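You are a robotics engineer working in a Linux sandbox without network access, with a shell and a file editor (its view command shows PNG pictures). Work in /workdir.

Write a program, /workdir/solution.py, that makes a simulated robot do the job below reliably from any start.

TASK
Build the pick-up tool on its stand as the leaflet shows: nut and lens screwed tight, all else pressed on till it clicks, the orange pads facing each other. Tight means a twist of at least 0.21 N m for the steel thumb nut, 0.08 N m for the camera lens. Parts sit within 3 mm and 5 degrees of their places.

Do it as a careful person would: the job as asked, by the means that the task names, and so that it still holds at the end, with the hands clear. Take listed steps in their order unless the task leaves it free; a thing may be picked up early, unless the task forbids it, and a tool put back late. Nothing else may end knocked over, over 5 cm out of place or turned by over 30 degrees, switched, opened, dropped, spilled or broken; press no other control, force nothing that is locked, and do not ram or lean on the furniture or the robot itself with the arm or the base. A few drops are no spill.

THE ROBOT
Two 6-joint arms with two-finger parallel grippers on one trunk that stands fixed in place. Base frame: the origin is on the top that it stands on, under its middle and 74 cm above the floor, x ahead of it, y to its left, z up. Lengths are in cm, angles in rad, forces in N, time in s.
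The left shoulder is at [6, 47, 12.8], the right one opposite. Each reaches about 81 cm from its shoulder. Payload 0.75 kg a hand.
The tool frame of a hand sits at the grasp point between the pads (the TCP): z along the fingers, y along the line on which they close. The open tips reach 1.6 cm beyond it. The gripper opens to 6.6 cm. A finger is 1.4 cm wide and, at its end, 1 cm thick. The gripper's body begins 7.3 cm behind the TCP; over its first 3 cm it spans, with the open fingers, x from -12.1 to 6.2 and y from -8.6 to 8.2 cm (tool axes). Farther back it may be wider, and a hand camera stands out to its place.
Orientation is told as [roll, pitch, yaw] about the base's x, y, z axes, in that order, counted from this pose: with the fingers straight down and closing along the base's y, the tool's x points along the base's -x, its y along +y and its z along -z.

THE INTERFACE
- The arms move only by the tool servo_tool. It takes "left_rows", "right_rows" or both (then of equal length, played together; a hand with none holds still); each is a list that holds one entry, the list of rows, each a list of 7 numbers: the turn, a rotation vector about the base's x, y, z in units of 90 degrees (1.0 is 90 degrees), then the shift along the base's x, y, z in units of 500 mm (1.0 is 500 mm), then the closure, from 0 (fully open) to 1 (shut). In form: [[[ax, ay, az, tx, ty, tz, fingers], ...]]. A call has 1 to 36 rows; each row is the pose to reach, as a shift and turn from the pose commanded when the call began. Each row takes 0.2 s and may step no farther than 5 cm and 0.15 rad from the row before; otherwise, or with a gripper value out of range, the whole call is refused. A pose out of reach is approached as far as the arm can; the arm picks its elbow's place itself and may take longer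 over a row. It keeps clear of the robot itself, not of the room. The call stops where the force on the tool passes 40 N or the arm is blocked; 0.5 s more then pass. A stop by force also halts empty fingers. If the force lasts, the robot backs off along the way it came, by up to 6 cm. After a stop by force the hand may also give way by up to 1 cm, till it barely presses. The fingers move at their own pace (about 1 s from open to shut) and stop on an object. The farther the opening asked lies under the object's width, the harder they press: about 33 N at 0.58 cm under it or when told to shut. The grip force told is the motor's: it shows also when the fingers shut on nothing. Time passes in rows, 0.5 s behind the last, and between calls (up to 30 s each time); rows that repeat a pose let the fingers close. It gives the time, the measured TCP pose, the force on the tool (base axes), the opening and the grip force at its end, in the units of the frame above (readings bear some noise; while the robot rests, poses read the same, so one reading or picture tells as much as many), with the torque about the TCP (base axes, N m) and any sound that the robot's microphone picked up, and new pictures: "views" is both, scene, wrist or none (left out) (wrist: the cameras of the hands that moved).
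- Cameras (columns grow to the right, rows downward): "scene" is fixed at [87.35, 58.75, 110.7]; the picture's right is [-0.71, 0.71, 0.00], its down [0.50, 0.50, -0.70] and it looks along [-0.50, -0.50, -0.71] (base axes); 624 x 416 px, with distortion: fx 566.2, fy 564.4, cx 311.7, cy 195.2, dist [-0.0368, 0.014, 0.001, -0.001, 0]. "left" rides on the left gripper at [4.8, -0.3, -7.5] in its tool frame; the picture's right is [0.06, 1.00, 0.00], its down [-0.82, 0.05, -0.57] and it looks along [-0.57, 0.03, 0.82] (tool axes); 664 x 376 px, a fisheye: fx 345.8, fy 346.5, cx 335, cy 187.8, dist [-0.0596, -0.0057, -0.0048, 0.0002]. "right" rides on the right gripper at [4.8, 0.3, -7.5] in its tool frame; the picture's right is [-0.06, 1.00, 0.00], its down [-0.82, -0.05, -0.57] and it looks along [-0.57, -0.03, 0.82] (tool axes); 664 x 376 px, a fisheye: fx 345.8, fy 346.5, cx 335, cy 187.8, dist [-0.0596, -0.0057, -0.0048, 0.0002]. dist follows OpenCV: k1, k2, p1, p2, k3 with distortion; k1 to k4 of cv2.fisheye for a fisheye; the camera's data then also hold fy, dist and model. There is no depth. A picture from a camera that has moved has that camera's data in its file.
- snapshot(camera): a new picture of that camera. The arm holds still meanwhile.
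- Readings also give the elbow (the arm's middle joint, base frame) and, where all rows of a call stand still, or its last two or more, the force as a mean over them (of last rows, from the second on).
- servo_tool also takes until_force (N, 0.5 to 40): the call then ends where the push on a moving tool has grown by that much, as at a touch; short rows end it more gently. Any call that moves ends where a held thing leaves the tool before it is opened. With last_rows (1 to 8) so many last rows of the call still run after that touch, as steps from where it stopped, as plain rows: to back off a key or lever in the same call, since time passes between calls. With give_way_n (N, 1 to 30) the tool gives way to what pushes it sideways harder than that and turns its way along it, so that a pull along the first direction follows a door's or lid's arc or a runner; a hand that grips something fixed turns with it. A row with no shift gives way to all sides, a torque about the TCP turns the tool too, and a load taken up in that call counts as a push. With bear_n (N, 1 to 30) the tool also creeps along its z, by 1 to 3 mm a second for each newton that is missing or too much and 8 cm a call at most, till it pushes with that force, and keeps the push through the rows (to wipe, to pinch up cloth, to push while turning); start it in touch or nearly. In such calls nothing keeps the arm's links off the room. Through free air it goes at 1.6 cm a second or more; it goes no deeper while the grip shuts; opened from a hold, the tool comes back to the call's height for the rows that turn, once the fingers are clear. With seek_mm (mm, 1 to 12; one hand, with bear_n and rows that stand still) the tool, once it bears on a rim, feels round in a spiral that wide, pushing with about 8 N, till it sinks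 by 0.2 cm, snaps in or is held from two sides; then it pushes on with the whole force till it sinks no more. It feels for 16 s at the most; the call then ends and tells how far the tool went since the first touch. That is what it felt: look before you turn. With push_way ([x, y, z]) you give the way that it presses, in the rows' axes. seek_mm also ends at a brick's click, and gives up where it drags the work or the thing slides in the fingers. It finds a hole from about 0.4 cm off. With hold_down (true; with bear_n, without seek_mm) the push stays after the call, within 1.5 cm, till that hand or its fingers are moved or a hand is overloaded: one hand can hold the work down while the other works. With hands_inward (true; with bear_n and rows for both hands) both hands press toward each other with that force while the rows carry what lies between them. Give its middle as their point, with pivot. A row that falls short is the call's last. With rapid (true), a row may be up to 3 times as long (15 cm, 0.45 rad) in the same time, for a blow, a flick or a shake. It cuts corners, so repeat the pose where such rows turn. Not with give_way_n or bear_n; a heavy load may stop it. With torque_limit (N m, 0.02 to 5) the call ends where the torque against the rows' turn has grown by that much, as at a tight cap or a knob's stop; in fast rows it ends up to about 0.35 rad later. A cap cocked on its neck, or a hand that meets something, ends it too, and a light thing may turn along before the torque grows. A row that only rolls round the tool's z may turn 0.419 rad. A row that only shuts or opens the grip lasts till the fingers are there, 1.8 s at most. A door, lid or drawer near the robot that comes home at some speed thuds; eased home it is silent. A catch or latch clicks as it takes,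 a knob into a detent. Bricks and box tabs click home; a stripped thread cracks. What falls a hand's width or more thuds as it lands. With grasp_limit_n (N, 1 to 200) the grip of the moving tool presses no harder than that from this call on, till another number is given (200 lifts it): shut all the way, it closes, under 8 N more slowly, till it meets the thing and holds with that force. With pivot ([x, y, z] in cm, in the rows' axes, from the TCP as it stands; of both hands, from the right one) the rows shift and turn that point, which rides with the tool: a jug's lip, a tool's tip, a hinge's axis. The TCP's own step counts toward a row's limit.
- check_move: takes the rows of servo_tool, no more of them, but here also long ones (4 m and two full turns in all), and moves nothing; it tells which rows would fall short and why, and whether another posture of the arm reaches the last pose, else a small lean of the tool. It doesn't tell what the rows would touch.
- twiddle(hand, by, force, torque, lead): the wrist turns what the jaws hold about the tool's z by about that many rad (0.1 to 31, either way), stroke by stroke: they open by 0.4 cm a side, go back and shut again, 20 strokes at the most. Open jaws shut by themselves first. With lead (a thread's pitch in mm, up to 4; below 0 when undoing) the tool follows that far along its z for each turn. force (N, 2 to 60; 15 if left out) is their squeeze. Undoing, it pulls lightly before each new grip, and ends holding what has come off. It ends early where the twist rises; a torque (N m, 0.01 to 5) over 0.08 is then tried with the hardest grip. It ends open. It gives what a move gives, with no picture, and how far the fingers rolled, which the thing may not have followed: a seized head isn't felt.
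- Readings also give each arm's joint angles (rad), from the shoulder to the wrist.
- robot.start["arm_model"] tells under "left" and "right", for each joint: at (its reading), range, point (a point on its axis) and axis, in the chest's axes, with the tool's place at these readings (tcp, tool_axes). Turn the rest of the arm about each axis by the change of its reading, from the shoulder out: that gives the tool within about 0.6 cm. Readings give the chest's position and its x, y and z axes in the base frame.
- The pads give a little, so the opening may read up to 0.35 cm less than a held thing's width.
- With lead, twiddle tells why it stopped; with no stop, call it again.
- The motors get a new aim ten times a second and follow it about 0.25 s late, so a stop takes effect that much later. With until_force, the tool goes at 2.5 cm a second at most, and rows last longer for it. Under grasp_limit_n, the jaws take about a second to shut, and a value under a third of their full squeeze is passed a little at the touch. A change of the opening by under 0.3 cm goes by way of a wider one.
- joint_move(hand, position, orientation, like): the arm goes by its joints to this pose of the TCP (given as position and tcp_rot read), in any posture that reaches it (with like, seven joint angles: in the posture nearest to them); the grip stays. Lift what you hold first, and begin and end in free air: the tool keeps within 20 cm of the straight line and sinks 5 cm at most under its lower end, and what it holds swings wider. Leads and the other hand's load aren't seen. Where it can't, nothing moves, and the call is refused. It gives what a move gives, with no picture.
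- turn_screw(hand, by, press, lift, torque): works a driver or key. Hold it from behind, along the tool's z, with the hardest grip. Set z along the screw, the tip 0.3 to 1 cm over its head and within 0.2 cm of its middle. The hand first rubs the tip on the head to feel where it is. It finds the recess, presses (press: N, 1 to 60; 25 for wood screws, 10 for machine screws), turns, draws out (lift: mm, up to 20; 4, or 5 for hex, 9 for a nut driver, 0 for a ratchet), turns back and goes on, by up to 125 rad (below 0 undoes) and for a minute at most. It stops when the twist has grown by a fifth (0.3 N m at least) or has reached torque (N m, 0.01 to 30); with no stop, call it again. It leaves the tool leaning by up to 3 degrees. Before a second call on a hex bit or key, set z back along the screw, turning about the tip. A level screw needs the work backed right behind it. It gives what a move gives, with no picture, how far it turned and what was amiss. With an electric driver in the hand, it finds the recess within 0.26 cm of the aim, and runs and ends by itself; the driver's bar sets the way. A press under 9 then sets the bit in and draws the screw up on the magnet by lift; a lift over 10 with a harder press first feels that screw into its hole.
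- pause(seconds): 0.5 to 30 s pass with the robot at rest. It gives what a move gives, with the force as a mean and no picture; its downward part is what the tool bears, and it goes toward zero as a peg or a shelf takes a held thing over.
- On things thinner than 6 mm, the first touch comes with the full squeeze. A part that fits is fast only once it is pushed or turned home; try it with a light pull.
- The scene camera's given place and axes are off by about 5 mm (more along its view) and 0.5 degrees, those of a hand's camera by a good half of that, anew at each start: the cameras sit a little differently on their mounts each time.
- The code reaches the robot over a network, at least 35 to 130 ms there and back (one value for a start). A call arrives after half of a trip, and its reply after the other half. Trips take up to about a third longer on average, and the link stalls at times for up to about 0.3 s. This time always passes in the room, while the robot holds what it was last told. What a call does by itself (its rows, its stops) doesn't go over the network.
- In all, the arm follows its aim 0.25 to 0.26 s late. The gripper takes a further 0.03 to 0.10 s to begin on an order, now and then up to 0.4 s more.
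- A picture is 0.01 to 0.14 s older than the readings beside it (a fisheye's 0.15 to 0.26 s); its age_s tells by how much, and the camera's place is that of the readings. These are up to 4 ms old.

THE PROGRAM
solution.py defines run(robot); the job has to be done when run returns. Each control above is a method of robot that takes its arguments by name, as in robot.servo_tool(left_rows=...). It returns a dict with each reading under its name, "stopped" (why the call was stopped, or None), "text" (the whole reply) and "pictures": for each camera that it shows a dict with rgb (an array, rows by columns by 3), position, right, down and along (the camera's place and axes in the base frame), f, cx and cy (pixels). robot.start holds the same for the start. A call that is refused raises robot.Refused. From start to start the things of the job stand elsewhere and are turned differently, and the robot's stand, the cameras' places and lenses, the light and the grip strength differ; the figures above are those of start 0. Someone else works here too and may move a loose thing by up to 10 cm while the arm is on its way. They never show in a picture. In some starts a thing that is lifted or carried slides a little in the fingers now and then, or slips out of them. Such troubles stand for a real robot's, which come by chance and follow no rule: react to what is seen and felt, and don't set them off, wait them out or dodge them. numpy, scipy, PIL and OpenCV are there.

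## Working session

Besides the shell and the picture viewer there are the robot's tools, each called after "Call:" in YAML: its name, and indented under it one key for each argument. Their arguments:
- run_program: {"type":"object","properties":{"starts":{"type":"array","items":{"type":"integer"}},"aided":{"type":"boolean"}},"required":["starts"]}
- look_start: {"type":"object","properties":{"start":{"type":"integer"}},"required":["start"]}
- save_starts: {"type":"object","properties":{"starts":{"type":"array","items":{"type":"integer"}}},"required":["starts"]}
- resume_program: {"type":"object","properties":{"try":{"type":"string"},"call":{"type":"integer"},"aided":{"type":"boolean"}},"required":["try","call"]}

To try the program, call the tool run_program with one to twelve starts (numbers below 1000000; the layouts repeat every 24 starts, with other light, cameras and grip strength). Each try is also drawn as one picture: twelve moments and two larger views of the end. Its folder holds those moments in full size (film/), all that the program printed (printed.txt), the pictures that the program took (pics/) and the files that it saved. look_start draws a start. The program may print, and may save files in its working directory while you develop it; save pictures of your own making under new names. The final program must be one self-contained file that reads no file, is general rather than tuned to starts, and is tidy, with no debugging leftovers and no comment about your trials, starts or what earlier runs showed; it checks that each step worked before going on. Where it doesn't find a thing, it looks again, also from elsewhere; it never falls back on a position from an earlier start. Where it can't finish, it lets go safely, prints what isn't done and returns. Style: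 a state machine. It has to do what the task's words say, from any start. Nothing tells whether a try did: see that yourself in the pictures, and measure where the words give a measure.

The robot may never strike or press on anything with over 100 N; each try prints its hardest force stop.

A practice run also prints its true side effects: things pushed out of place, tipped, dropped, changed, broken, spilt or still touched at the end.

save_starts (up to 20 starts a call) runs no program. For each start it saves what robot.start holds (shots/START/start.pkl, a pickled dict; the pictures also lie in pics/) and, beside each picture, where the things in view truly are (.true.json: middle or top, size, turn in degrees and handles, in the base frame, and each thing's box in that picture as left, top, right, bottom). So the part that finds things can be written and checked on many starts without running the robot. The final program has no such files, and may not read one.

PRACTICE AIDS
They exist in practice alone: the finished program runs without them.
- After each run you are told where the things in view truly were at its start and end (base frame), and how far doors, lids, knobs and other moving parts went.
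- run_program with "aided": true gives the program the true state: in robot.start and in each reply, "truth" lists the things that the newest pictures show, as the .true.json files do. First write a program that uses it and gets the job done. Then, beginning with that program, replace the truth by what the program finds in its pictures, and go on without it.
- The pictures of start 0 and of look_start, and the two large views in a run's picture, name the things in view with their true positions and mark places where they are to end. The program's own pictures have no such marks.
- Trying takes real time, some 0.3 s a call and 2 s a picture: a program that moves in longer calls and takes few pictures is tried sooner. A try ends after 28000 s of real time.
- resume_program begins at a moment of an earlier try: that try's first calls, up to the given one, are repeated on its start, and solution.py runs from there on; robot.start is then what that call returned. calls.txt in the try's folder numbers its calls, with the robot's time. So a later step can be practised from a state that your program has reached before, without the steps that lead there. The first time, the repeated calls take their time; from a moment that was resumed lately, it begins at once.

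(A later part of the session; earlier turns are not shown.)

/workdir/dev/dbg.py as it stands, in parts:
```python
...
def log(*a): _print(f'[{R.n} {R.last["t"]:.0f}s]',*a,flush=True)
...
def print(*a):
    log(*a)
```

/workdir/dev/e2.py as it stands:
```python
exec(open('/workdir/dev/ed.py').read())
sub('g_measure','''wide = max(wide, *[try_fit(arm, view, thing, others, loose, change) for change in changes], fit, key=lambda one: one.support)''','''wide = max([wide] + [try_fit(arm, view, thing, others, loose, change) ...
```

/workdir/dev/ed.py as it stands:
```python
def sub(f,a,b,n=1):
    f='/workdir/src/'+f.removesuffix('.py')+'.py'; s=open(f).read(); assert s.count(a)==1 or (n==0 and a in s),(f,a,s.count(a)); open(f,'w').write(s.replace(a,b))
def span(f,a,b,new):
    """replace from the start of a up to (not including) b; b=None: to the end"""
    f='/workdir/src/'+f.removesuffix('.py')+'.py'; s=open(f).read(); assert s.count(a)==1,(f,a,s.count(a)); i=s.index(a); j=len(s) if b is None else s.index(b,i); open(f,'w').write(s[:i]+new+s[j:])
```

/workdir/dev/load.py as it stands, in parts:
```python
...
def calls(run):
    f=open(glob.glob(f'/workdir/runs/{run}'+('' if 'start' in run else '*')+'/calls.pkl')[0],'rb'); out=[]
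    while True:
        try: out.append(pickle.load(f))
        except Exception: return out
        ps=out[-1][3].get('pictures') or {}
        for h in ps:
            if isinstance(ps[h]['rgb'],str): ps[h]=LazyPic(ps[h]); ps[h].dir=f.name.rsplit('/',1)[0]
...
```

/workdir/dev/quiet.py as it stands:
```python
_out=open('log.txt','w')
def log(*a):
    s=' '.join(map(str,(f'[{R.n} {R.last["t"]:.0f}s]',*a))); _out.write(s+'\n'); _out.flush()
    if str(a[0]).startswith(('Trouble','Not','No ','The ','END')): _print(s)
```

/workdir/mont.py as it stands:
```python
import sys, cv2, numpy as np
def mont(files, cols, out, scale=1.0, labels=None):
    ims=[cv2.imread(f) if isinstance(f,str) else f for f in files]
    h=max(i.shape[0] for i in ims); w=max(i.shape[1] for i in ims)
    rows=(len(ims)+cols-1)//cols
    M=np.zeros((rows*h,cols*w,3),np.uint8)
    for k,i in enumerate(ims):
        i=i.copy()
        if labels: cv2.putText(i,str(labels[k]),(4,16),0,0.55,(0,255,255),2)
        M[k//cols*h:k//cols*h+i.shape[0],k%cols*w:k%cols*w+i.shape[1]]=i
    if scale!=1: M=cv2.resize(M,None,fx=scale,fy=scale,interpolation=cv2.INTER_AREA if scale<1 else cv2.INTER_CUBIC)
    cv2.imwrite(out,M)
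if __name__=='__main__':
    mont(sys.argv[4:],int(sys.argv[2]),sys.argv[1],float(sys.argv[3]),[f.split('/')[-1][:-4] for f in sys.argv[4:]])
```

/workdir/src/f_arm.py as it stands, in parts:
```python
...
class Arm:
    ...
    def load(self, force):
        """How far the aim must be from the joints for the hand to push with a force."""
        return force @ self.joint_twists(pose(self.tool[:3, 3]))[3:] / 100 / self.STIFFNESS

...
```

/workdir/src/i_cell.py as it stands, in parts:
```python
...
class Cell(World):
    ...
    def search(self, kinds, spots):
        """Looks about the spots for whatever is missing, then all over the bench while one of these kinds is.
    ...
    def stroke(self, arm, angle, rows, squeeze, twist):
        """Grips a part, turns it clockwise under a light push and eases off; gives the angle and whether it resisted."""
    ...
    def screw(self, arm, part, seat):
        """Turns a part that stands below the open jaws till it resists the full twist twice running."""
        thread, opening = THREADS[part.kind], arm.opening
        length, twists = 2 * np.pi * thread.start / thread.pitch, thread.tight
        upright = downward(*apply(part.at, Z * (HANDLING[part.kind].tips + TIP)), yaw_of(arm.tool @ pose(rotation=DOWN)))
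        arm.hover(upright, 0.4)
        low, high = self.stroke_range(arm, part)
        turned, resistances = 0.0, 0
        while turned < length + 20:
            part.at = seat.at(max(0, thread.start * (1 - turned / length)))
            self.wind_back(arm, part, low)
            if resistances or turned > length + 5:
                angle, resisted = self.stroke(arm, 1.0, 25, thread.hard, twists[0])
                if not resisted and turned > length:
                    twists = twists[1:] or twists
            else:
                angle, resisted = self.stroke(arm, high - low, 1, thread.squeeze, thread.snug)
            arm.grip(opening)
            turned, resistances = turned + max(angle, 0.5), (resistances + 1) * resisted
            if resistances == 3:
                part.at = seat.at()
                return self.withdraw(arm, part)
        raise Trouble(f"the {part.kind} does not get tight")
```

```bash
cd /workdir; cat src/g_find.py
```

```text
# ----------------------------------------------------------------------------------------
# Finding things: painting the models and comparing them with a picture
# ----------------------------------------------------------------------------------------


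def tint(rgb):
    """Colours as their difference from the bench's, with hue counting for more than brightness."""
    def parts(c):
        total = c.sum(-1, keepdims=True) + 30
        return np.concatenate([0.4 * np.log(total), c @ np.array([[3, -1.5], [0, 3], [-3, -1.5]], c.dtype) / total], -1)
    difference = (parts(rgb) - parts(TABLE_COLOUR)).astype(np.float32)
    return difference / np.sqrt(1 + (difference ** 2).sum(-1, keepdims=True) / 0.8)


FACE_TINTS = tint(FACE_COLOURS)
SURE = 1.1


def paint(shape, at, camera, rays):
    """How far off each of the camera's rays meets the shape, and the tint that it has there."""
    back = inverse(at) @ camera
    reach, piece, _, light = shape.shade(back[:3, 3], rays.reshape(-1, 3) @ back[:3, :3].T, at[2, :3])
    tints = blend(FACE_TINTS[shape.material[piece]], light)
    return reach.reshape(rays.shape[:-1]), tints.reshape(rays.shape)


def symmetry(kind):
    """In how many turns about its axis a thing looks the same."""
    return len(HANDLING[kind].turns) if kind in HANDLING else 1 + (kind == "rest")


@cache
def resting_poses(kind):
    """The ways in which a thing can lie on the bench, turned every way that looks different; upright first."""
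    shape, turns = SHAPES[kind], symmetry(kind)
    middle, sides = shape.middle, shape.high - shape.low
    lying = [np.eye(3)] + [turn(X * np.pi)] * (kind in HANDLING and kind not in ("plate", "finger", "vacuum block"))
    for k in (0, 1)[:1 + (turns <= 2)] if kind in HANDLING and sides[2] > sides[0] / 2 else ():
        points = np.vstack([np.c_[a[:, k], b[:, 2]] for a in (shape.lows, shape.highs) for b in (shape.lows, shape.highs)])
        hull = cv2.approxPolyDP(cv2.convexHull((points - middle[[k, 2]]).astype(np.float32)), 0.04, True)[:, 0]
        for a, b in zip(hull, np.roll(hull, 1, 0)):
            along = unit(b - a)
            down = np.zeros(3)
            down[[k, 2]] = unit(a - along * (a @ along))
            steady = min(-a @ along, b @ along) > 0.08 * (a @ down[[k, 2]])
            if steady and abs(down[2]) < 0.9 and (turns == 1 or down[k] > 0):
                lying.append(Rotation.align_vectors([-Z], [down])[0].as_matrix())
    poses = []
    for rotation in lying:
        centre = rotation @ middle
        base = pose((-centre[0], -centre[1], -shape.lowest(rotation)), rotation)
        poses.append([flat(0, 0, 0, yaw) @ base for yaw in ROUND[:24 // turns if abs(rotation[2, 2]) > 0.9 else 24]])
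    return poses


def tilt_of(at):
    return np.arccos(np.clip(at[2, 2], -1, 1))


def overlap(shape, at, other, there):
    """Whether two things would stand in each other's place."""
    return any(a.distance(apply(inverse(p) @ q, [b.middle]))[0] < 0.3 * b.girth
               for a, p, b, q in ((shape, at, other, there), (other, there, shape, at)))


class Scan:
    """A view, and what of it the things that are known account for."""

    SIDE = 20

    def __init__(self, view, camera, surroundings):
        self.view, self.camera, self.surroundings = view, camera, surroundings
        self.tints = tint(view.image)
        self.backdrop = np.zeros_like(self.tints)
        self.depth = np.full(view.clear.shape, np.inf)
        self.known, self.blurred = [], {}
        rays = view.lens.grid_rays @ camera[:3, :3].T
        self.off_bench = surroundings.inland_at(camera[:3, 3] + rays * camera[2, 3] / np.maximum(-rays[..., 2:], 1e-3)) < 1

    def explain(self, shape, at):
        lens = self.view.lens
        points = apply(inverse(self.camera) @ at, shape.hull)
        pixels = lens.project(points[unit(points)[:, 2] > 0.3])
        if len(pixels):
            low, high = np.maximum(pixels.min(0) - 3, 0).astype(int), np.maximum(pixels.max(0) + 3, 0).astype(int)
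            window = np.s_[low[1]:high[1], low[0]:high[0]]
            reach, tints = paint(shape, at, self.camera, lens.grid_rays[window])
            self.backdrop[window] = np.where((reach < self.depth[window])[..., None], tints, self.backdrop[window])
            self.depth[window] = np.minimum(self.depth[window], reach)
        self.known.append((shape, at))
        self.blurred = {}

    def behind(self, pitch):
        """The backdrop for a thing with samples so many pixels apart; off the bench, the picture without such things."""
        image = np.where(self.view.clear[..., None], np.minimum(self.view.image, 255), TABLE_COLOUR).astype(np.uint8)
        coarse = cv2.medianBlur(cv2.resize(image, None, fx=0.5 / pitch, fy=0.5 / pitch, interpolation=cv2.INTER_AREA), 23)
        own = cv2.resize(tint(coarse.astype(np.float32)), image.shape[1::-1])
        return np.where((self.off_bench & np.isinf(self.depth))[..., None], own, self.backdrop)

    def layers(self, pitch, small):
        """The picture and the backdrop, as blurred as samples so many pixels apart need them."""
        level = round(2 * np.log2(max(pitch, 1)))
        if (level, small) not in self.blurred:
            clear, pitch = self.view.clear[..., None].astype(np.float32), 2 ** (level / 2)
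            layers = ((self.tints, np.sqrt(0.49 * pitch ** 2 - 0.4)), (self.behind(pitch) if small else self.backdrop, np.hypot(0.7 * pitch, 0.6)))
            self.blurred[level, small] = [cv2.GaussianBlur(layer * clear, (0, 0), width) for layer, width in layers]
        return self.blurred[level, small]

    def blobs(self):
        """Pixels where something stands out from the backdrop on all sides, each with its rough radius."""
        energies = [np.clip(np.linalg.norm(np.subtract(*self.layers(*how)), axis=2) / 0.3 - 0.3, 0, 1) for how in ((1, False), (1.4, True))]
        layers = np.dstack([*energies, self.view.clear.astype(np.float32)])
        for level in range(1, 6):
            layers = cv2.pyrDown(layers)
            smooth = cv2.GaussianBlur(layers, (0, 0), 2.2, borderType=cv2.BORDER_CONSTANT)
            for kind, where in enumerate([1, self.off_bench[::2 ** level, ::2 ** level]][:1 + (level < 3)]):
                energy = (smooth[..., kind] + 0.02) / (smooth[..., 2] + 0.05)
                xx, xy, yy = (cv2.Sobel(energy, -1, 2 - k, k) / 4 for k in range(3))
                response = (-(xx + yy) / 2 - np.hypot((xx - yy) / 2, xy)) * (smooth[..., 2] > 0.5) * where
                for row, column in np.argwhere((response >= cv2.dilate(response, np.ones((5, 5)))) & (response > 0.015)):
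                    yield np.array([column, row]) * 2.0 ** level, 3.3 * 2 ** level

    def place(self, pixel, height):
        """Where a thing stands whose middle, so high above its foot, is seen at a pixel."""
        eye, ray = self.camera[:3, 3], self.camera[:3, :3] @ self.view.lens.rays(pixel)
        spot = eye + ray * (height - eye[2]) / min(ray[2], -1e-3)
        floor = max([0] + [40 - shape.cast(apply(inverse(at), (*spot[:2], 40)), -at[2:3, :3])[0][0] for shape, at in self.known
                           if shape.high[2] < 9])
        return np.r_[(eye + ray * (floor + height - eye[2]) / min(ray[2], -1e-3))[:2], floor]

    def match(self, shape, poses, reach=0):
        """Of some poses about one spot, slid over the picture: the best likeness (1 at most), its pose, the slide."""
        lens, back = self.view.lens, inverse(self.camera)
        pixels = lens.project(np.vstack([apply(back @ at, shape.corners) for at in poses]))
        middle, size = (pixels.max(0) + pixels.min(0)) / 2, np.ptp(pixels, axis=0)
        pitch = max(np.sqrt(size.prod()) / self.SIDE, 0.7)
        counts = np.minimum(size / pitch / 2 + 4, 40).astype(int)
        wide = middle + pitch * np.dstack(np.meshgrid(*(np.arange(-n - reach, n + reach + 1) for n in counts)))
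        grid = wide[reach:len(wide) - reach, reach:wide.shape[1] - reach]
        seen, backdrop = (sample(layer, wide) for layer in self.layers(pitch, shape.girth < 5))
        clear = sample(self.view.clear, wide, cv2.INTER_NEAREST).astype(np.float32)[..., None]
        rays, excess = lens.rays(grid), (seen - backdrop) * clear
        hidden = sample(np.minimum(self.depth, 1e3).astype(np.float32), grid, cv2.INTER_NEAREST)

        def dot(a, b):
            return np.einsum("ijk,ijk->ij", a, b)[..., None]

        picture = np.dstack([excess, backdrop * clear, dot(excess, backdrop), dot(backdrop, backdrop) * clear, dot(excess, excess), clear,
                             clear * np.clip(2 - dot(excess, excess) / 0.04, 0, 1)])
        picture = sliding_window_view(picture.transpose(2, 0, 1).copy(), grid.shape[:2], (1, 2)).reshape(11, -1, grid[..., 0].size)
        best = (0.0, poses[0], np.zeros(2))
        for at in poses:
            depth, tints = paint(shape, at, self.camera, rays)
            solid = (depth < hidden + 0.5).astype(np.float32)
            cover = cv2.GaussianBlur(solid, (0, 0), 0.8).ravel()
            colour = cv2.GaussianBlur(tints * solid[..., None], (0, 0), 0.8).reshape(-1, 3).T
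            around = cv2.dilate(solid, cv2.getStructuringElement(cv2.MORPH_ELLIPSE, (7, 7))).ravel()
            agreement = sum(picture[k] @ colour[k] for k in range(3)) - picture[6] @ cover
            expected = (picture[9] @ (colour ** 2).sum(0) + picture[7] @ cover ** 2
                        - 2 * sum(picture[3 + k] @ (colour[k] * cover) for k in range(3)))
            shown = picture[9] @ around / (around.sum() + 1e-6)
            border = around * (cover < 0.02)
            clean = picture[10] @ border / (picture[9] @ border + 0.05 * border.sum() + 1e-6)
            likeness = (2 * agreement / (expected + picture[8] @ around + 1e-3)
                        * np.clip(2.5 * shown - 0.9, 0, 1) * np.minimum(0.5 + 0.7 * clean, 1))
            k = likeness.argmax()
            if likeness[k] > best[0]:
                best = (likeness[k], at, (np.array(divmod(k, 2 * reach + 1)[::-1]) - reach) * pitch)
        return best

    def settle(self, shape, poses, pixel, reach):
        """The best likeness, and its pose, of a thing that rests in one of these ways near a pixel."""
        spot = self.place(pixel, apply(poses[0], shape.middle)[2])
        likeness, at, slide = self.match(shape, [pose(spot) @ p for p in poses], reach)
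        return likeness, pose(-spot) @ at, pixel + slide

    def candidates(self, kinds, upright=True):
        """Likeness, kind and pose for all that the blobs might be, the likeliest first."""
        found = []
        for pixel, radius in self.blobs():
            ray = self.camera[:3, :3] @ self.view.lens.rays(pixel)
            inland = self.surroundings.inland_at(self.place(pixel, 1.5))
            for kind in (kind for kind in kinds if ray[2] < -0.55 and inland > -SHAPES[kind].radius):
                shape = SHAPES[kind]
                size = shape.girth * self.view.lens.focal[0] * -ray[2] / max(self.camera[2, 3] - shape.middle[2], 3)
                for poses in resting_poses(kind)[:1 if upright else None] if 0.5 < size / radius < 1.7 else ():
                    likeness, at, centre = self.settle(shape, poses[::3], pixel, 5)
                    for step in (15 * DEG, 5 * DEG)[:1 + (len(poses) > 1)]:
                        if likeness > 0.45:
                            turns = [flat(0, 0, 0, k * step) @ at for k in (0, -1, 1)[:len(poses)]]
                            likeness, at, centre = self.settle(shape, turns, centre, 2)
                    if likeness > 0.55:
                        found.append((likeness, kind, pose(self.place(centre, apply(at, shape.middle)[2])) @ at))
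        return sorted(found, key=lambda entry: -entry[0])

    def weigh(self, shape, at, doubt):
        """How well a thing near this pose accounts for the picture's colours and edges, and its refined pose."""
        hiders = [(other, inverse(self.camera) @ there) for other, there in self.known
                  if np.linalg.norm((there - at)[:2, 3]) < other.radius + shape.radius + 6]
        best = (0.0, at)
        for search in (0, 12):
            fit = Fit(self.view, shape, inverse(self.camera) @ best[1], doubt, search, hiders, at[2, 3] < 2.5, up=at[2, :3])
            refined = self.camera @ fit.seen_at
            best = max(best, (self.match(shape, [refined])[0] + 0.5 * fit.support, refined), key=lambda entry: entry[0])
            if not 0.9 < best[0] < 1.2 or shape.girth < 2:
                break
        return best

    def guesses(self, kinds, least, calibrated=True):
        """Merit, kind and pose for what the picture may show; before the arm is calibrated, of upright things only."""
        weighed = []
        for likeness, kind, at in self.candidates(kinds, not calibrated):
            shape = SHAPES[kind]
            if likeness > least - 0.38 and not any(merit > likeness + 0.4 and overlap(shape, at, SHAPES[other], there)
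                                                   for merit, other, there in weighed):
                middle = pose(apply(at, shape.middle))
                for angle in {"finger": QUARTERS, "plate": HALVES, "stand": HALVES}.get(kind, [0]):
                    turned = middle @ flat(0, 0, 0, angle) @ inverse(middle) @ at
                    merit, refined = self.weigh(shape, turned, resting_doubt(turned, 1.5, 8, 0.5, 0.2 if calibrated else 0.6))
                    weighed.append((merit, kind, refined))
        return [guess for guess in weighed if guess[0] > least]

    def reweigh(self, guesses, yaw, shift):
        """Guesses made from another picture, with their merit and pose in this one."""
        weighed = [self.weigh(SHAPES[kind], at, resting_doubt(at, 1.5, yaw, shift, 0.15)) for _, kind, at in guesses]
        return [(merit, kind, at) for (_, kind, _), (merit, at) in zip(guesses, weighed)]


def near(guess, spot):
    _, kind, at = guess
    return np.linalg.norm((apply(at, SHAPES[kind].middle) - spot)[:2]) < 2.5


def distinct(guesses, least):
    """The best guess for each place, the clearest first; a thing is less likely to be found upside down."""
    kept = []
    for merit, kind, at in sorted(guesses, key=lambda guess: 0.03 * (guess[2][2, 2] < -0.8) - guess[0]):
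        if merit > least and not any(overlap(SHAPES[kind], at, SHAPES[other], there) for _, other, there in kept):
            kept.append((merit, kind, at))
    return kept
```

```bash
cd /workdir; for s in 199 200; do grep " stroke\|CHECK nut" runs/050_start$s/log.txt | head -34 | cut -c1-150; echo; done; for d in runs/04[789]_start*; do echo $d $(grep " stroke" $d/log.txt | grep True | awk '{print $7}' | sed 's/tw//' | tr '\n' ' '); done | grep -v "0.26 0.26 0.05 .*0.11 0.11$"
```

```text
[138 237s] CHECK nut TIGHTEN sup0.53 [ 0.5  0.3  6.6  0.2  0.5 -0.1] true [12.7, -6.0] z7.3 yaw8.0 tilt0
[149 253s]  stroke 3.56/3.57 False sq18 tw0.08 at [-0.1 -0.4  0.6]
[157 266s]  stroke 3.56/3.57 False sq18 tw0.08 at [-0.5 -1.2  0. ]
[166 281s]  stroke 3.57/3.57 False sq18 tw0.08 at [ 0.1 -0.   0.2]
[174 293s]  stroke 3.56/3.57 False sq18 tw0.08 at [ 0.2 -0.4 -0.5]
[182 307s]  stroke 3.55/3.57 False sq18 tw0.08 at [ 0.1 -0.4  0.2]
[191 324s]  stroke 3.55/3.57 False sq18 tw0.08 at [-0.6 -1.  -0.7]
[200 337s]  stroke 3.55/3.57 False sq18 tw0.08 at [ 0.4 -0.2 -0. ]
[208 351s]  stroke 3.55/3.57 False sq18 tw0.08 at [0.4 0.8 0.3]
[217 366s]  stroke 3.56/3.57 False sq18 tw0.08 at [-0.  -1.4 -1.9]
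[225 378s]  stroke 3.55/3.57 False sq18 tw0.08 at [-0.8  0.1 -0.9]
[233 392s]  stroke 2.47/3.57 True sq18 tw0.08 at [ 0.7 -0.5  0.5]
[242 412s]  stroke 0.99/1.00 False sq200 tw0.26 at [0.2 1.2 0.1]
[250 421s]  stroke 0.19/3.57 True sq18 tw0.08 at [ 0.8 -0.8 -2.7]
[259 440s]  stroke 1.00/1.00 False sq200 tw0.24 at [-0.3 -0.6  0.5]
[267 449s]  stroke 0.12/3.57 True sq18 tw0.08 at [-0.2 -0.4 -0.4]
[275 464s]  stroke 1.01/1.00 False sq200 tw0.22 at [-0.1 -0.5 -1.4]
[283 474s]  stroke 1.17/3.57 True sq18 tw0.08 at [-1.  -0.8  0.4]
[290 487s]  stroke 0.64/1.00 True sq200 tw0.22 at [ 1.3  1.2 -0.3]
[298 502s]  stroke 1.00/1.00 False sq200 tw0.22 at [ 0.1 -1.9  0.5]
[305 517s]  stroke 1.00/1.00 False sq200 tw0.22 at [-1.  -2.   0.1]
[313 528s]  stroke 0.13/1.00 True sq200 tw0.22 at [-0.2 -1.   0.2]
[322 544s]  stroke 1.00/1.00 False sq200 tw0.22 at [ 0.  -1.2  0.4]
[331 560s]  stroke 0.70/1.00 True sq200 tw0.22 at [-1.  -1.4 -1.9]
[338 574s]  stroke 0.69/1.00 True sq200 tw0.22 at [-0.1 -2.1 -0.2]
[346 592s]  stroke 1.00/1.00 False sq200 tw0.22 at [ 0.1 -0.6 -1.3]
[355 610s]  stroke 0.89/1.00 True sq200 tw0.22 at [-0.1  1.2 -1.6]
[362 621s]  stroke 0.25/1.00 True sq200 tw0.22 at [-0.9  0.1 -0.4]
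[371 638s]  stroke 0.94/1.00 True sq200 tw0.22 at [0.2 0.6 0.2]
[374 642s] CHECK nut SEARCH sup0.52 [0.1 0.5 0.2 0.  0.6 0. ] true [12.7, -6.0] z6.7 yaw-22.0 tilt0
[596 953s]  stroke 2.18/2.20 False sq7 tw0.05 at [ 1.  -0.2 -0.2]
[603 963s]  stroke 2.19/2.20 False sq7 tw0.05 at [ 0.5  0.  -2. ]
[612 976s]  stroke 2.19/2.20 False sq7 tw0.05 at [ 0.6 -0.6 -2.4]
[620 988s]  stroke 2.19/2.20 False sq7 tw0.05 at [ 1.2 -1.4 -0.3]

[195 324s] CHECK nut TIGHTEN sup0.58 [0.3 0.8 5.9 0.1 0.1 0. ] true [12.7, -6.0] z7.3 yaw-43.0 tilt0
[206 340s]  stroke 4.49/4.49 False sq18 tw0.08 at [-0.2  1.1 -0.3]
[215 355s]  stroke 4.49/4.49 False sq18 tw0.08 at [ 0.6  0.9 -1.4]
[224 370s]  stroke 4.48/4.49 False sq18 tw0.08 at [ 0.4 -0.2 -2.5]
[232 384s]  stroke 4.48/4.49 False sq18 tw0.08 at [-0.   1.2 -3. ]
[240 398s]  stroke 4.49/4.49 False sq18 tw0.08 at [ 0.6  1.1 -1.4]
[249 414s]  stroke 4.48/4.49 False sq18 tw0.08 at [-0.3  0.5 -2.6]
[256 429s]  stroke 4.49/4.49 False sq18 tw0.08 at [-0.4 -0.1  0.5]
[265 445s]  stroke 4.47/4.49 False sq18 tw0.08 at [-0.6  1.7 -2.3]
[273 459s]  stroke 3.26/4.49 True sq18 tw0.08 at [ 0.5  1.  -0.2]
[283 478s]  stroke 0.68/1.00 True sq200 tw0.26 at [-0.   0.1 -1.5]
[290 493s]  stroke 0.99/1.00 False sq200 tw0.26 at [3.2 0.8 0.5]
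[298 504s]  stroke 1.27/4.49 True sq18 tw0.08 at [1.2 1.4 0.6]
[306 518s]  stroke 0.71/1.00 True sq200 tw0.24 at [ 0.2  0.5 -0.6]
[314 534s]  stroke 1.00/1.00 False sq200 tw0.24 at [ 0.1 -0.5  0.4]
[323 548s]  stroke 0.24/1.00 True sq200 tw0.22 at [ 0.4  0.5 -2.5]
[329 558s]  stroke 0.23/1.00 True sq200 tw0.22 at [-1.2 -1.5 -2. ]
[338 574s]  stroke 1.00/1.00 False sq200 tw0.22 at [-0.6  0.8 -0.3]
[347 590s]  stroke 0.75/1.00 True sq200 tw0.22 at [-0.4  0.2 -0.1]
[353 600s]  stroke 0.24/1.00 True sq200 tw0.22 at [-0.1  3.1  0.4]
[363 613s]  stroke 0.24/1.00 True sq200 tw0.22 at [ 0.1 -1.4  0.1]
[366 616s] CHECK nut SEARCH sup0.61 [0.3 0.4 0.  0.  0.4 0. ] true [12.7, -6.0] z6.7 yaw-68.0 tilt0
[694 1082s]  stroke 3.91/3.93 False sq7 tw0.05 at [-0.5 -0.7 -1.2]
[701 1095s]  stroke 3.92/3.93 False sq7 tw0.05 at [-1.4 -0.8 -0.3]
[710 1109s]  stroke 3.91/3.93 False sq7 tw0.05 at [ 0.3 -0.4  0. ]
[719 1124s]  stroke 3.91/3.93 False sq7 tw0.05 at [-0.2 -1.6 -2.6]
[727 1138s]  stroke 3.47/3.93 True sq7 tw0.05 at [0.2 0.4 0.5]
[735 1149s]  stroke 0.12/1.00 True sq14 tw0.11 at [ 1.  -0.1 -0.3]
[743 1160s]  stroke 0.18/1.00 True sq14 tw0.11 at [-0.5 -0.8  0.1]

runs/048_start151 0.08 0.26 0.08 0.08 0.22 0.22 0.05 0.11 0.11
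runs/048_start157
runs/048_start163 0.08 0.26 0.08 0.24 0.24 0.05 0.11 0.11
runs/049_start157 0.08 0.08 0.08 0.22 0.22 0.05 0.11 0.11
runs/049_start168 0.08 0.26 0.08 0.24 0.24 0.05 0.11 0.11
runs/049_start169 0.08 0.08 0.24 0.24 0.05 0.11 0.11
runs/049_start173
runs/049_start174 0.08 0.26 0.26
```

```bash
cd /workdir; cat > dev/q5.py <<'E'
import glob,re
out=[]
for d in sorted(glob.glob('/workdir/runs/04[789]_start*')+glob.glob('/workdir/runs/05*_start*')):
    try: L=open(d+'/log.txt').read().split('\n')
    except: continue
    g=[re.search(r'grip ([\d.]+)',l) for l in L if ' inserted' in l][:1]
    row=[d.split('/')[-1],float(g[0].group(1)) if g else 0]
    for k in ('nut','lens'):
        c=[l for l in L if 'CHECK '+k in l and 'yaw' in l]
        if len(c)<2: continue
        y=[float(re.search(r'yaw(-?[\d.]+)',l).group(1)) for l in c]
        i,j=L.index(c[-2]),L.index(c[-1])
        tw=[l.split('tw')[1].split()[0] for l in L[i:j] if ' stroke' in l][-1:]
        row+=[k,round((y[-2]-y[-1]+180)%360-180),tw]
    out.append(row)
for r in sorted(out,key=lambda r:r[1]): print(*r)
E
python3 dev/q5.py
```

```text
049_start173 0
050_start199 19.4 nut 30 ['0.22'] lens 0 ['0.11']
048_start157 20.0
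049_start157 20.0 nut 24 ['0.22'] lens 1 ['0.11']
049_start168 20.3 nut 22 ['0.24'] lens 1 ['0.11']
050_start200 20.8 nut 25 ['0.22'] lens -1 ['0.11']
047_start93 23.1 nut 21 ['0.26'] lens 0 ['0.11']
048_start151 23.3 nut 25 ['0.22'] lens 3 ['0.11']
050_start173 23.8 nut 23 ['0.26'] lens 1 ['0.11']
048_start154 24.9 nut 21 ['0.26'] lens 1 ['0.11']
048_start160 24.9 nut 20 ['0.26'] lens 1 ['0.11']
048_start163 25.7 nut 22 ['0.24'] lens 1 ['0.11']
047_start129 26.8 nut 22 ['0.26'] lens 1 ['0.11']
050_start174 27.0 nut 23 ['0.26'] lens 0 ['0.11']
049_start174 27.1 nut 26 ['0.26']
050_start210 27.1 nut 23 ['0.26'] lens 0 ['0.11']
048_start165 28.1 nut 21 ['0.26'] lens 0 ['0.11']
049_start180 28.1 nut 20 ['0.26'] lens 0 ['0.11']
049_start183 28.8 nut 25 ['0.26'] lens 2 ['0.11']
050_start196 29.5 nut 20 ['0.26'] lens 0 ['0.11']
047_start95 30.0 nut 22 ['0.26'] lens -1 ['0.11']
047_start88 30.1 nut 22 ['0.26'] lens 0 ['0.11']
049_start190 30.2 nut 20 ['0.26'] lens -1 ['0.11']
049_start169 30.5 nut 25 ['0.24'] lens 4 ['0.11']
047_start86 30.6 nut 20 ['0.26'] lens 1 ['0.11']
047_start84 31.7 nut 19 ['0.26'] lens -1 ['0.11']
049_start170 32.7 nut 22 ['0.26'] lens 1 ['0.11']
050_start195 32.7 nut 21 ['0.26'] lens 0 ['0.11']
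050_start201 32.7 nut 22 ['0.26'] lens 2 ['0.11']
050_start209 32.7 nut 22 ['0.26'] lens 1 ['0.11']
047_start91 32.9 nut 26 ['0.26'] lens -1 ['0.11']
047_start92 32.9 nut 27 ['0.26'] lens 0 ['0.11']
048_start147 32.9 nut 27 ['0.26'] lens 0 ['0.11']
048_start153 32.9 nut 22 ['0.26'] lens 1 ['0.11']
049_start179 32.9 nut 23 ['0.26'] lens 0 ['0.11']
049_start188 32.9 nut 23 ['0.26'] lens 1 ['0.11']
047_start87 33.0 nut 24 ['0.26'] lens -1 ['0.11']
047_start90 33.0 nut 24 ['0.26'] lens 1 ['0.11']
048_start148 33.0 nut 20 ['0.26'] lens -2 ['0.11']
050_start208 33.0 nut 27 ['0.26'] lens -1 ['0.11']
048_start162 33.1 nut 20 ['0.26'] lens 1 ['0.11']
048_start152 33.2 nut 20 ['0.26'] lens 0 ['0.11']
050_start202 33.2 nut 23 ['0.26'] lens -2 ['0.11']
048_start161 33.3 nut 22 ['0.26'] lens 0 ['0.11']
049_start182 33.3 nut 20 ['0.26'] lens 0 ['0.11']
050_start211 33.3 nut 24 ['0.26'] lens 0 ['0.11']
047_start85 33.4 nut 21 ['0.26'] lens 1 ['0.11']
047_start94 33.4 nut 20 ['0.26'] lens 0 ['0.11']
```

```bash
cd /workdir; cat > dev/q6.py <<'E'
exec(open('/workdir/dev/load.py').read())
for run in sys.argv[1:]:
    C=calls(run); print(run); k=0
    for (n,name,kw,r),(_,_,_,b) in zip(C[1:],C):
        if name=='servo_tool' and 'torque_limit' in kw and n<520:
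            h='left' if 'left_rows' in kw else 'right'; rows=kw[h+'_rows'][0]
            if abs(r[h+'_gripper_width']-2.7)>0.3: continue
            k+=1
            if k<7: continue
            print(n,kw['torque_limit'],len(rows),'before',b[h+'_torque'][2],'after',r[h+'_torque'][2],'grip',r[h+'_grasp_force'],r[h+'_gripper_width'],'F',r[h+'_wrist_force'],'dq %.3f'%(r[h+'_joint angles'][-1]-b[h+'_joint angles'][-1]),(r['stopped'] or '')[:110])
E
python3 dev/q6.py 050_start199 050_start200 050_start201 | cut -c1-240
```

```text
050_start199
199 0.08 9 before 0.16 after 0.1 grip 15.8 2.65 F [3.0, 8.3, 8.1] dq 3.559 
207 0.08 9 before -0.12 after 0.09 grip 14.2 2.67 F [1.0, 3.9, 7.6] dq 3.553 
216 0.08 9 before -0.06 after 0.09 grip 14.3 2.72 F [2.3, 1.8, 10.0] dq 3.555 
224 0.08 9 before 0.12 after 0.13 grip 15.1 2.7 F [0.8, 1.4, 9.4] dq 3.552 
232 0.08 9 before -0.02 after -0.29 grip 15.7 2.64 F [-1.6, -1.4, -0.1] dq 2.473 stopped in row 7 (right hand): the torque grew by the amount asked; the commanded pose is now the measured one
241 0.26 25 before 0.06 after 0.2 grip 18.2 2.66 F [2.7, 7.6, 4.1] dq 0.984 
249 0.08 9 before -0.15 after -0.17 grip 16.6 2.69 F [-0.8, -0.5, 0.4] dq 0.199 stopped in row 3 (right hand): the torque grew by the amount asked; the commanded pose is now the measured one
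258 0.24 25 before 0.02 after 0.23 grip 17.6 2.68 F [0.3, -4.1, 5.2] dq 0.996 
266 0.08 9 before -0.03 after -0.16 grip 18.0 2.72 F [-0.8, -2.8, -1.6] dq 0.117 stopped in row 2 (right hand): the torque grew by the amount asked; the commanded pose is now the measured one
274 0.22 25 before 0.01 after 0.2 grip 20.0 2.68 F [-0.1, -2.1, 4.0] dq 1.009 
282 0.08 9 before -0.06 after -0.38 grip 16.4 2.68 F [-1.2, -0.2, 5.7] dq 1.172 stopped in row 5 (right hand): the torque grew by the amount asked; the commanded pose is now the measured one
289 0.22 25 before -0.14 after -0.25 grip 18.3 2.67 F [0.0, 1.7, 1.2] dq 0.637 stopped in row 17 (right hand): the torque grew by the amount asked; the commanded pose is now the measured on
297 0.22 25 before -0.01 after 0.2 grip 19.0 2.7 F [-1.1, -5.9, 2.9] dq 1.010 
304 0.22 25 before -0.03 after 0.26 grip 19.7 2.7 F [-0.7, -1.1, 4.2] dq 1.002 
312 0.22 25 before -0.05 after -0.23 grip 18.2 2.68 F [0.9, 5.7, 2.9] dq 0.127 stopped in row 5 (right hand): the torque grew by the amount asked; the commanded pose is now the measured one
321 0.22 25 before 0.01 after 0.29 grip 19.4 2.72 F [0.6, -6.6, 4.7] dq 1.002 
330 0.22 25 before -0.02 after -0.17 grip 17.1 2.66 F [-0.2, 2.6, 2.0] dq 0.696 stopped in row 18 (right hand): the torque grew by the amount asked; the commanded pose is now the measured on
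337 0.22 25 before -0.21 after -0.25 grip 18.1 2.67 F [-0.8, 3.6, 2.2] dq 0.691 stopped in row 19 (right hand): the torque grew by the amount asked; the commanded pose is now the measured on
345 0.22 25 before -0.02 after 0.28 grip 19.4 2.72 F [-1.5, -7.7, 1.7] dq 0.996 
354 0.22 25 before -0.05 after -0.21 grip 18.8 2.72 F [-1.0, 1.3, 2.1] dq 0.894 stopped in row 23 (right hand): the torque grew by the amount asked; the commanded pose is now the measured on
361 0.22 25 before -0.01 after -0.19 grip 17.3 2.66 F [0.4, 6.3, 3.5] dq 0.251 stopped in row 8 (right hand): the torque grew by the amount asked; the commanded pose is now the measured one
370 0.22 25 before 0.0 after -0.24 grip 19.0 2.74 F [0.0, 2.1, 2.1] dq 0.937 stopped in row 25 (right hand): the torque grew by the amount asked; the commanded pose is now the measured on
050_start200
255 0.08 12 before 0.0 after 0.16 grip 15.2 2.74 F [0.2, 10.7, 2.1] dq -4.486 
264 0.08 12 before -0.09 after 0.1 grip 15.1 2.67 F [0.8, -2.3, 8.4] dq -4.482 
272 0.08 12 before 0.14 after -0.18 grip 14.8 2.72 F [-1.1, 11.0, -0.7] dq -3.259 stopped in row 10 (left hand): the torque grew by the amount asked; the commanded pose is now the measured one
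282 0.26 25 before 0.05 after -0.18 grip 19.1 2.7 F [2.4, -14.1, 5.0] dq -0.682 stopped in row 19 (left hand): the torque grew by the amount asked; the commanded pose is now the measured one
289 0.26 25 before 0.05 after 0.22 grip 20.1 2.72 F [-2.0, 12.8, 1.7] dq -0.997 
297 0.08 12 before -0.08 after -0.12 grip 15.1 2.7 F [2.2, -11.6, 3.9] dq -1.272 stopped in row 4 (left hand): the torque grew by the amount asked; the commanded pose is now the measured one
305 0.24 25 before 0.06 after -0.21 grip 18.7 2.66 F [-0.3, -0.4, 0.1] dq -0.708 stopped in row 19 (left hand): the torque grew by the amount asked; the commanded pose is now the measured one
313 0.24 25 before 0.06 after 0.29 grip 19.8 2.75 F [-1.1, 10.4, 3.9] dq -0.997 
322 0.22 25 before -0.11 after -0.2 grip 19.0 2.69 F [1.2, -7.7, 2.9] dq -0.239 stopped in row 7 (left hand): the torque grew by the amount asked; the commanded pose is now the measured one
328 0.22 25 before -0.13 after -0.21 grip 18.2 2.66 F [1.5, -3.1, 1.0] dq -0.233 stopped in row 7 (left hand): the torque grew by the amount asked; the commanded pose is now the measured one
337 0.22 25 before 0.05 after 0.26 grip 20.1 2.73 F [-2.5, 13.4, 0.9] dq -0.999 
346 0.22 25 before 0.05 after -0.36 grip 18.2 2.65 F [0.4, -2.2, 2.0] dq -0.749 stopped in row 20 (left hand): the torque grew by the amount asked; the commanded pose is now the measured one
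352 0.22 25 before -0.13 after -0.2 grip 18.7 2.68 F [0.2, -12.5, 3.7] dq -0.246 stopped in row 8 (left hand): the torque grew by the amount asked; the commanded pose is now the measured one
362 0.22 25 before -0.08 after -0.19 grip 18.0 2.68 F [0.7, -1.2, 1.5] dq -0.241 stopped in row 7 (left hand): the torque grew by the amount asked; the commanded pose is now the measured one
050_start201
208 0.08 9 before -0.07 after 0.09 grip 15.9 2.7 F [-1.8, -7.1, 6.9] dq 3.536 
216 0.08 9 before -0.06 after 0.1 grip 16.1 2.74 F [-1.4, -3.0, 6.7] dq 3.545 
225 0.08 9 before 0.0 after 0.08 grip 15.4 2.7 F [0.9, -2.5, 7.8] dq 3.543 
233 0.08 9 before -0.06 after 0.12 grip 16.6 2.66 F [-0.5, -2.8, 7.3] dq 3.541 
242 0.08 9 before -0.03 after -0.2 grip 16.6 2.73 F [-0.6, -3.0, -0.6] dq 3.253 stopped in row 9 (right hand): the torque grew by the amount asked; the commanded pose is now the measured one
249 0.26 25 before 0.01 after -0.26 grip 30.1 2.66 F [0.3, 6.6, 3.7] dq 0.134 stopped in row 5 (right hand): the torque grew by the amount asked; the commanded pose is now the measured one
258 0.26 25 before -0.05 after -0.18 grip 29.5 2.64 F [0.3, 7.6, 3.8] dq 0.189 stopped in row 6 (right hand): the torque grew by the amount asked; the commanded pose is now the measured one
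```

```bash
cd /workdir; python3 - <<'E'
exec(open('/workdir/dev/ed.py').read())
sub('i_cell','"""Turns a part that stands below the open jaws till it resists the full twist twice running."""',
 '''"""Turns a part that stands below the open jaws till it resists the full twist twice running.

        Where the jaws slip on it in between, three times in all will do once the whole thread is run.
        """''')
sub('i_cell','turned, resistances = 0.0, 0','turned, running, in_all = 0.0, 0, 0')
sub('i_cell','''            if resistances or turned > length + 5:
                angle, resisted = self.stroke(arm, 1.0, 25, thread.hard, twists[0])
                if not resisted and turned > length:
                    twists = twists[1:] or twists
''','''            if running or turned > length + 5:
                angle, resisted = self.stroke(arm, 1.0, 25, thread.hard, twists[0])
                if turned > length:
                    in_all, twists = in_all + resisted, twists if resisted else twists[1:] or twists
''')
sub('i_cell','''            turned, resistances = turned + max(angle, 0.5), (resistances + 1) * resisted
            if resistances == 3:''','''            turned, running = turned + max(angle, 0.5), (running + 1) * resisted
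            if 3 in (running, in_all):''')
E
python3 build.py dev/wrap.py dev/dbg.py dev/quiet.py; cat build.py
```

```text
2630 lines
#!/usr/bin/env python3
"""build.py [dev files...]: concatenates src (+ dev files) into solution.py"""
import sys
parts=[open('/workdir/src/'+l.strip()).read().strip('\n') for l in open('/workdir/src/ORDER') if l.strip()]
parts+=[open(f).read().strip('\n') for f in sys.argv[1:]]
s='\n\n\n'.join(parts)+'\n'
compile(s,'solution.py','exec')
open('/workdir/solution.py','w').write(s); print(s.count('\n'),'lines')
```

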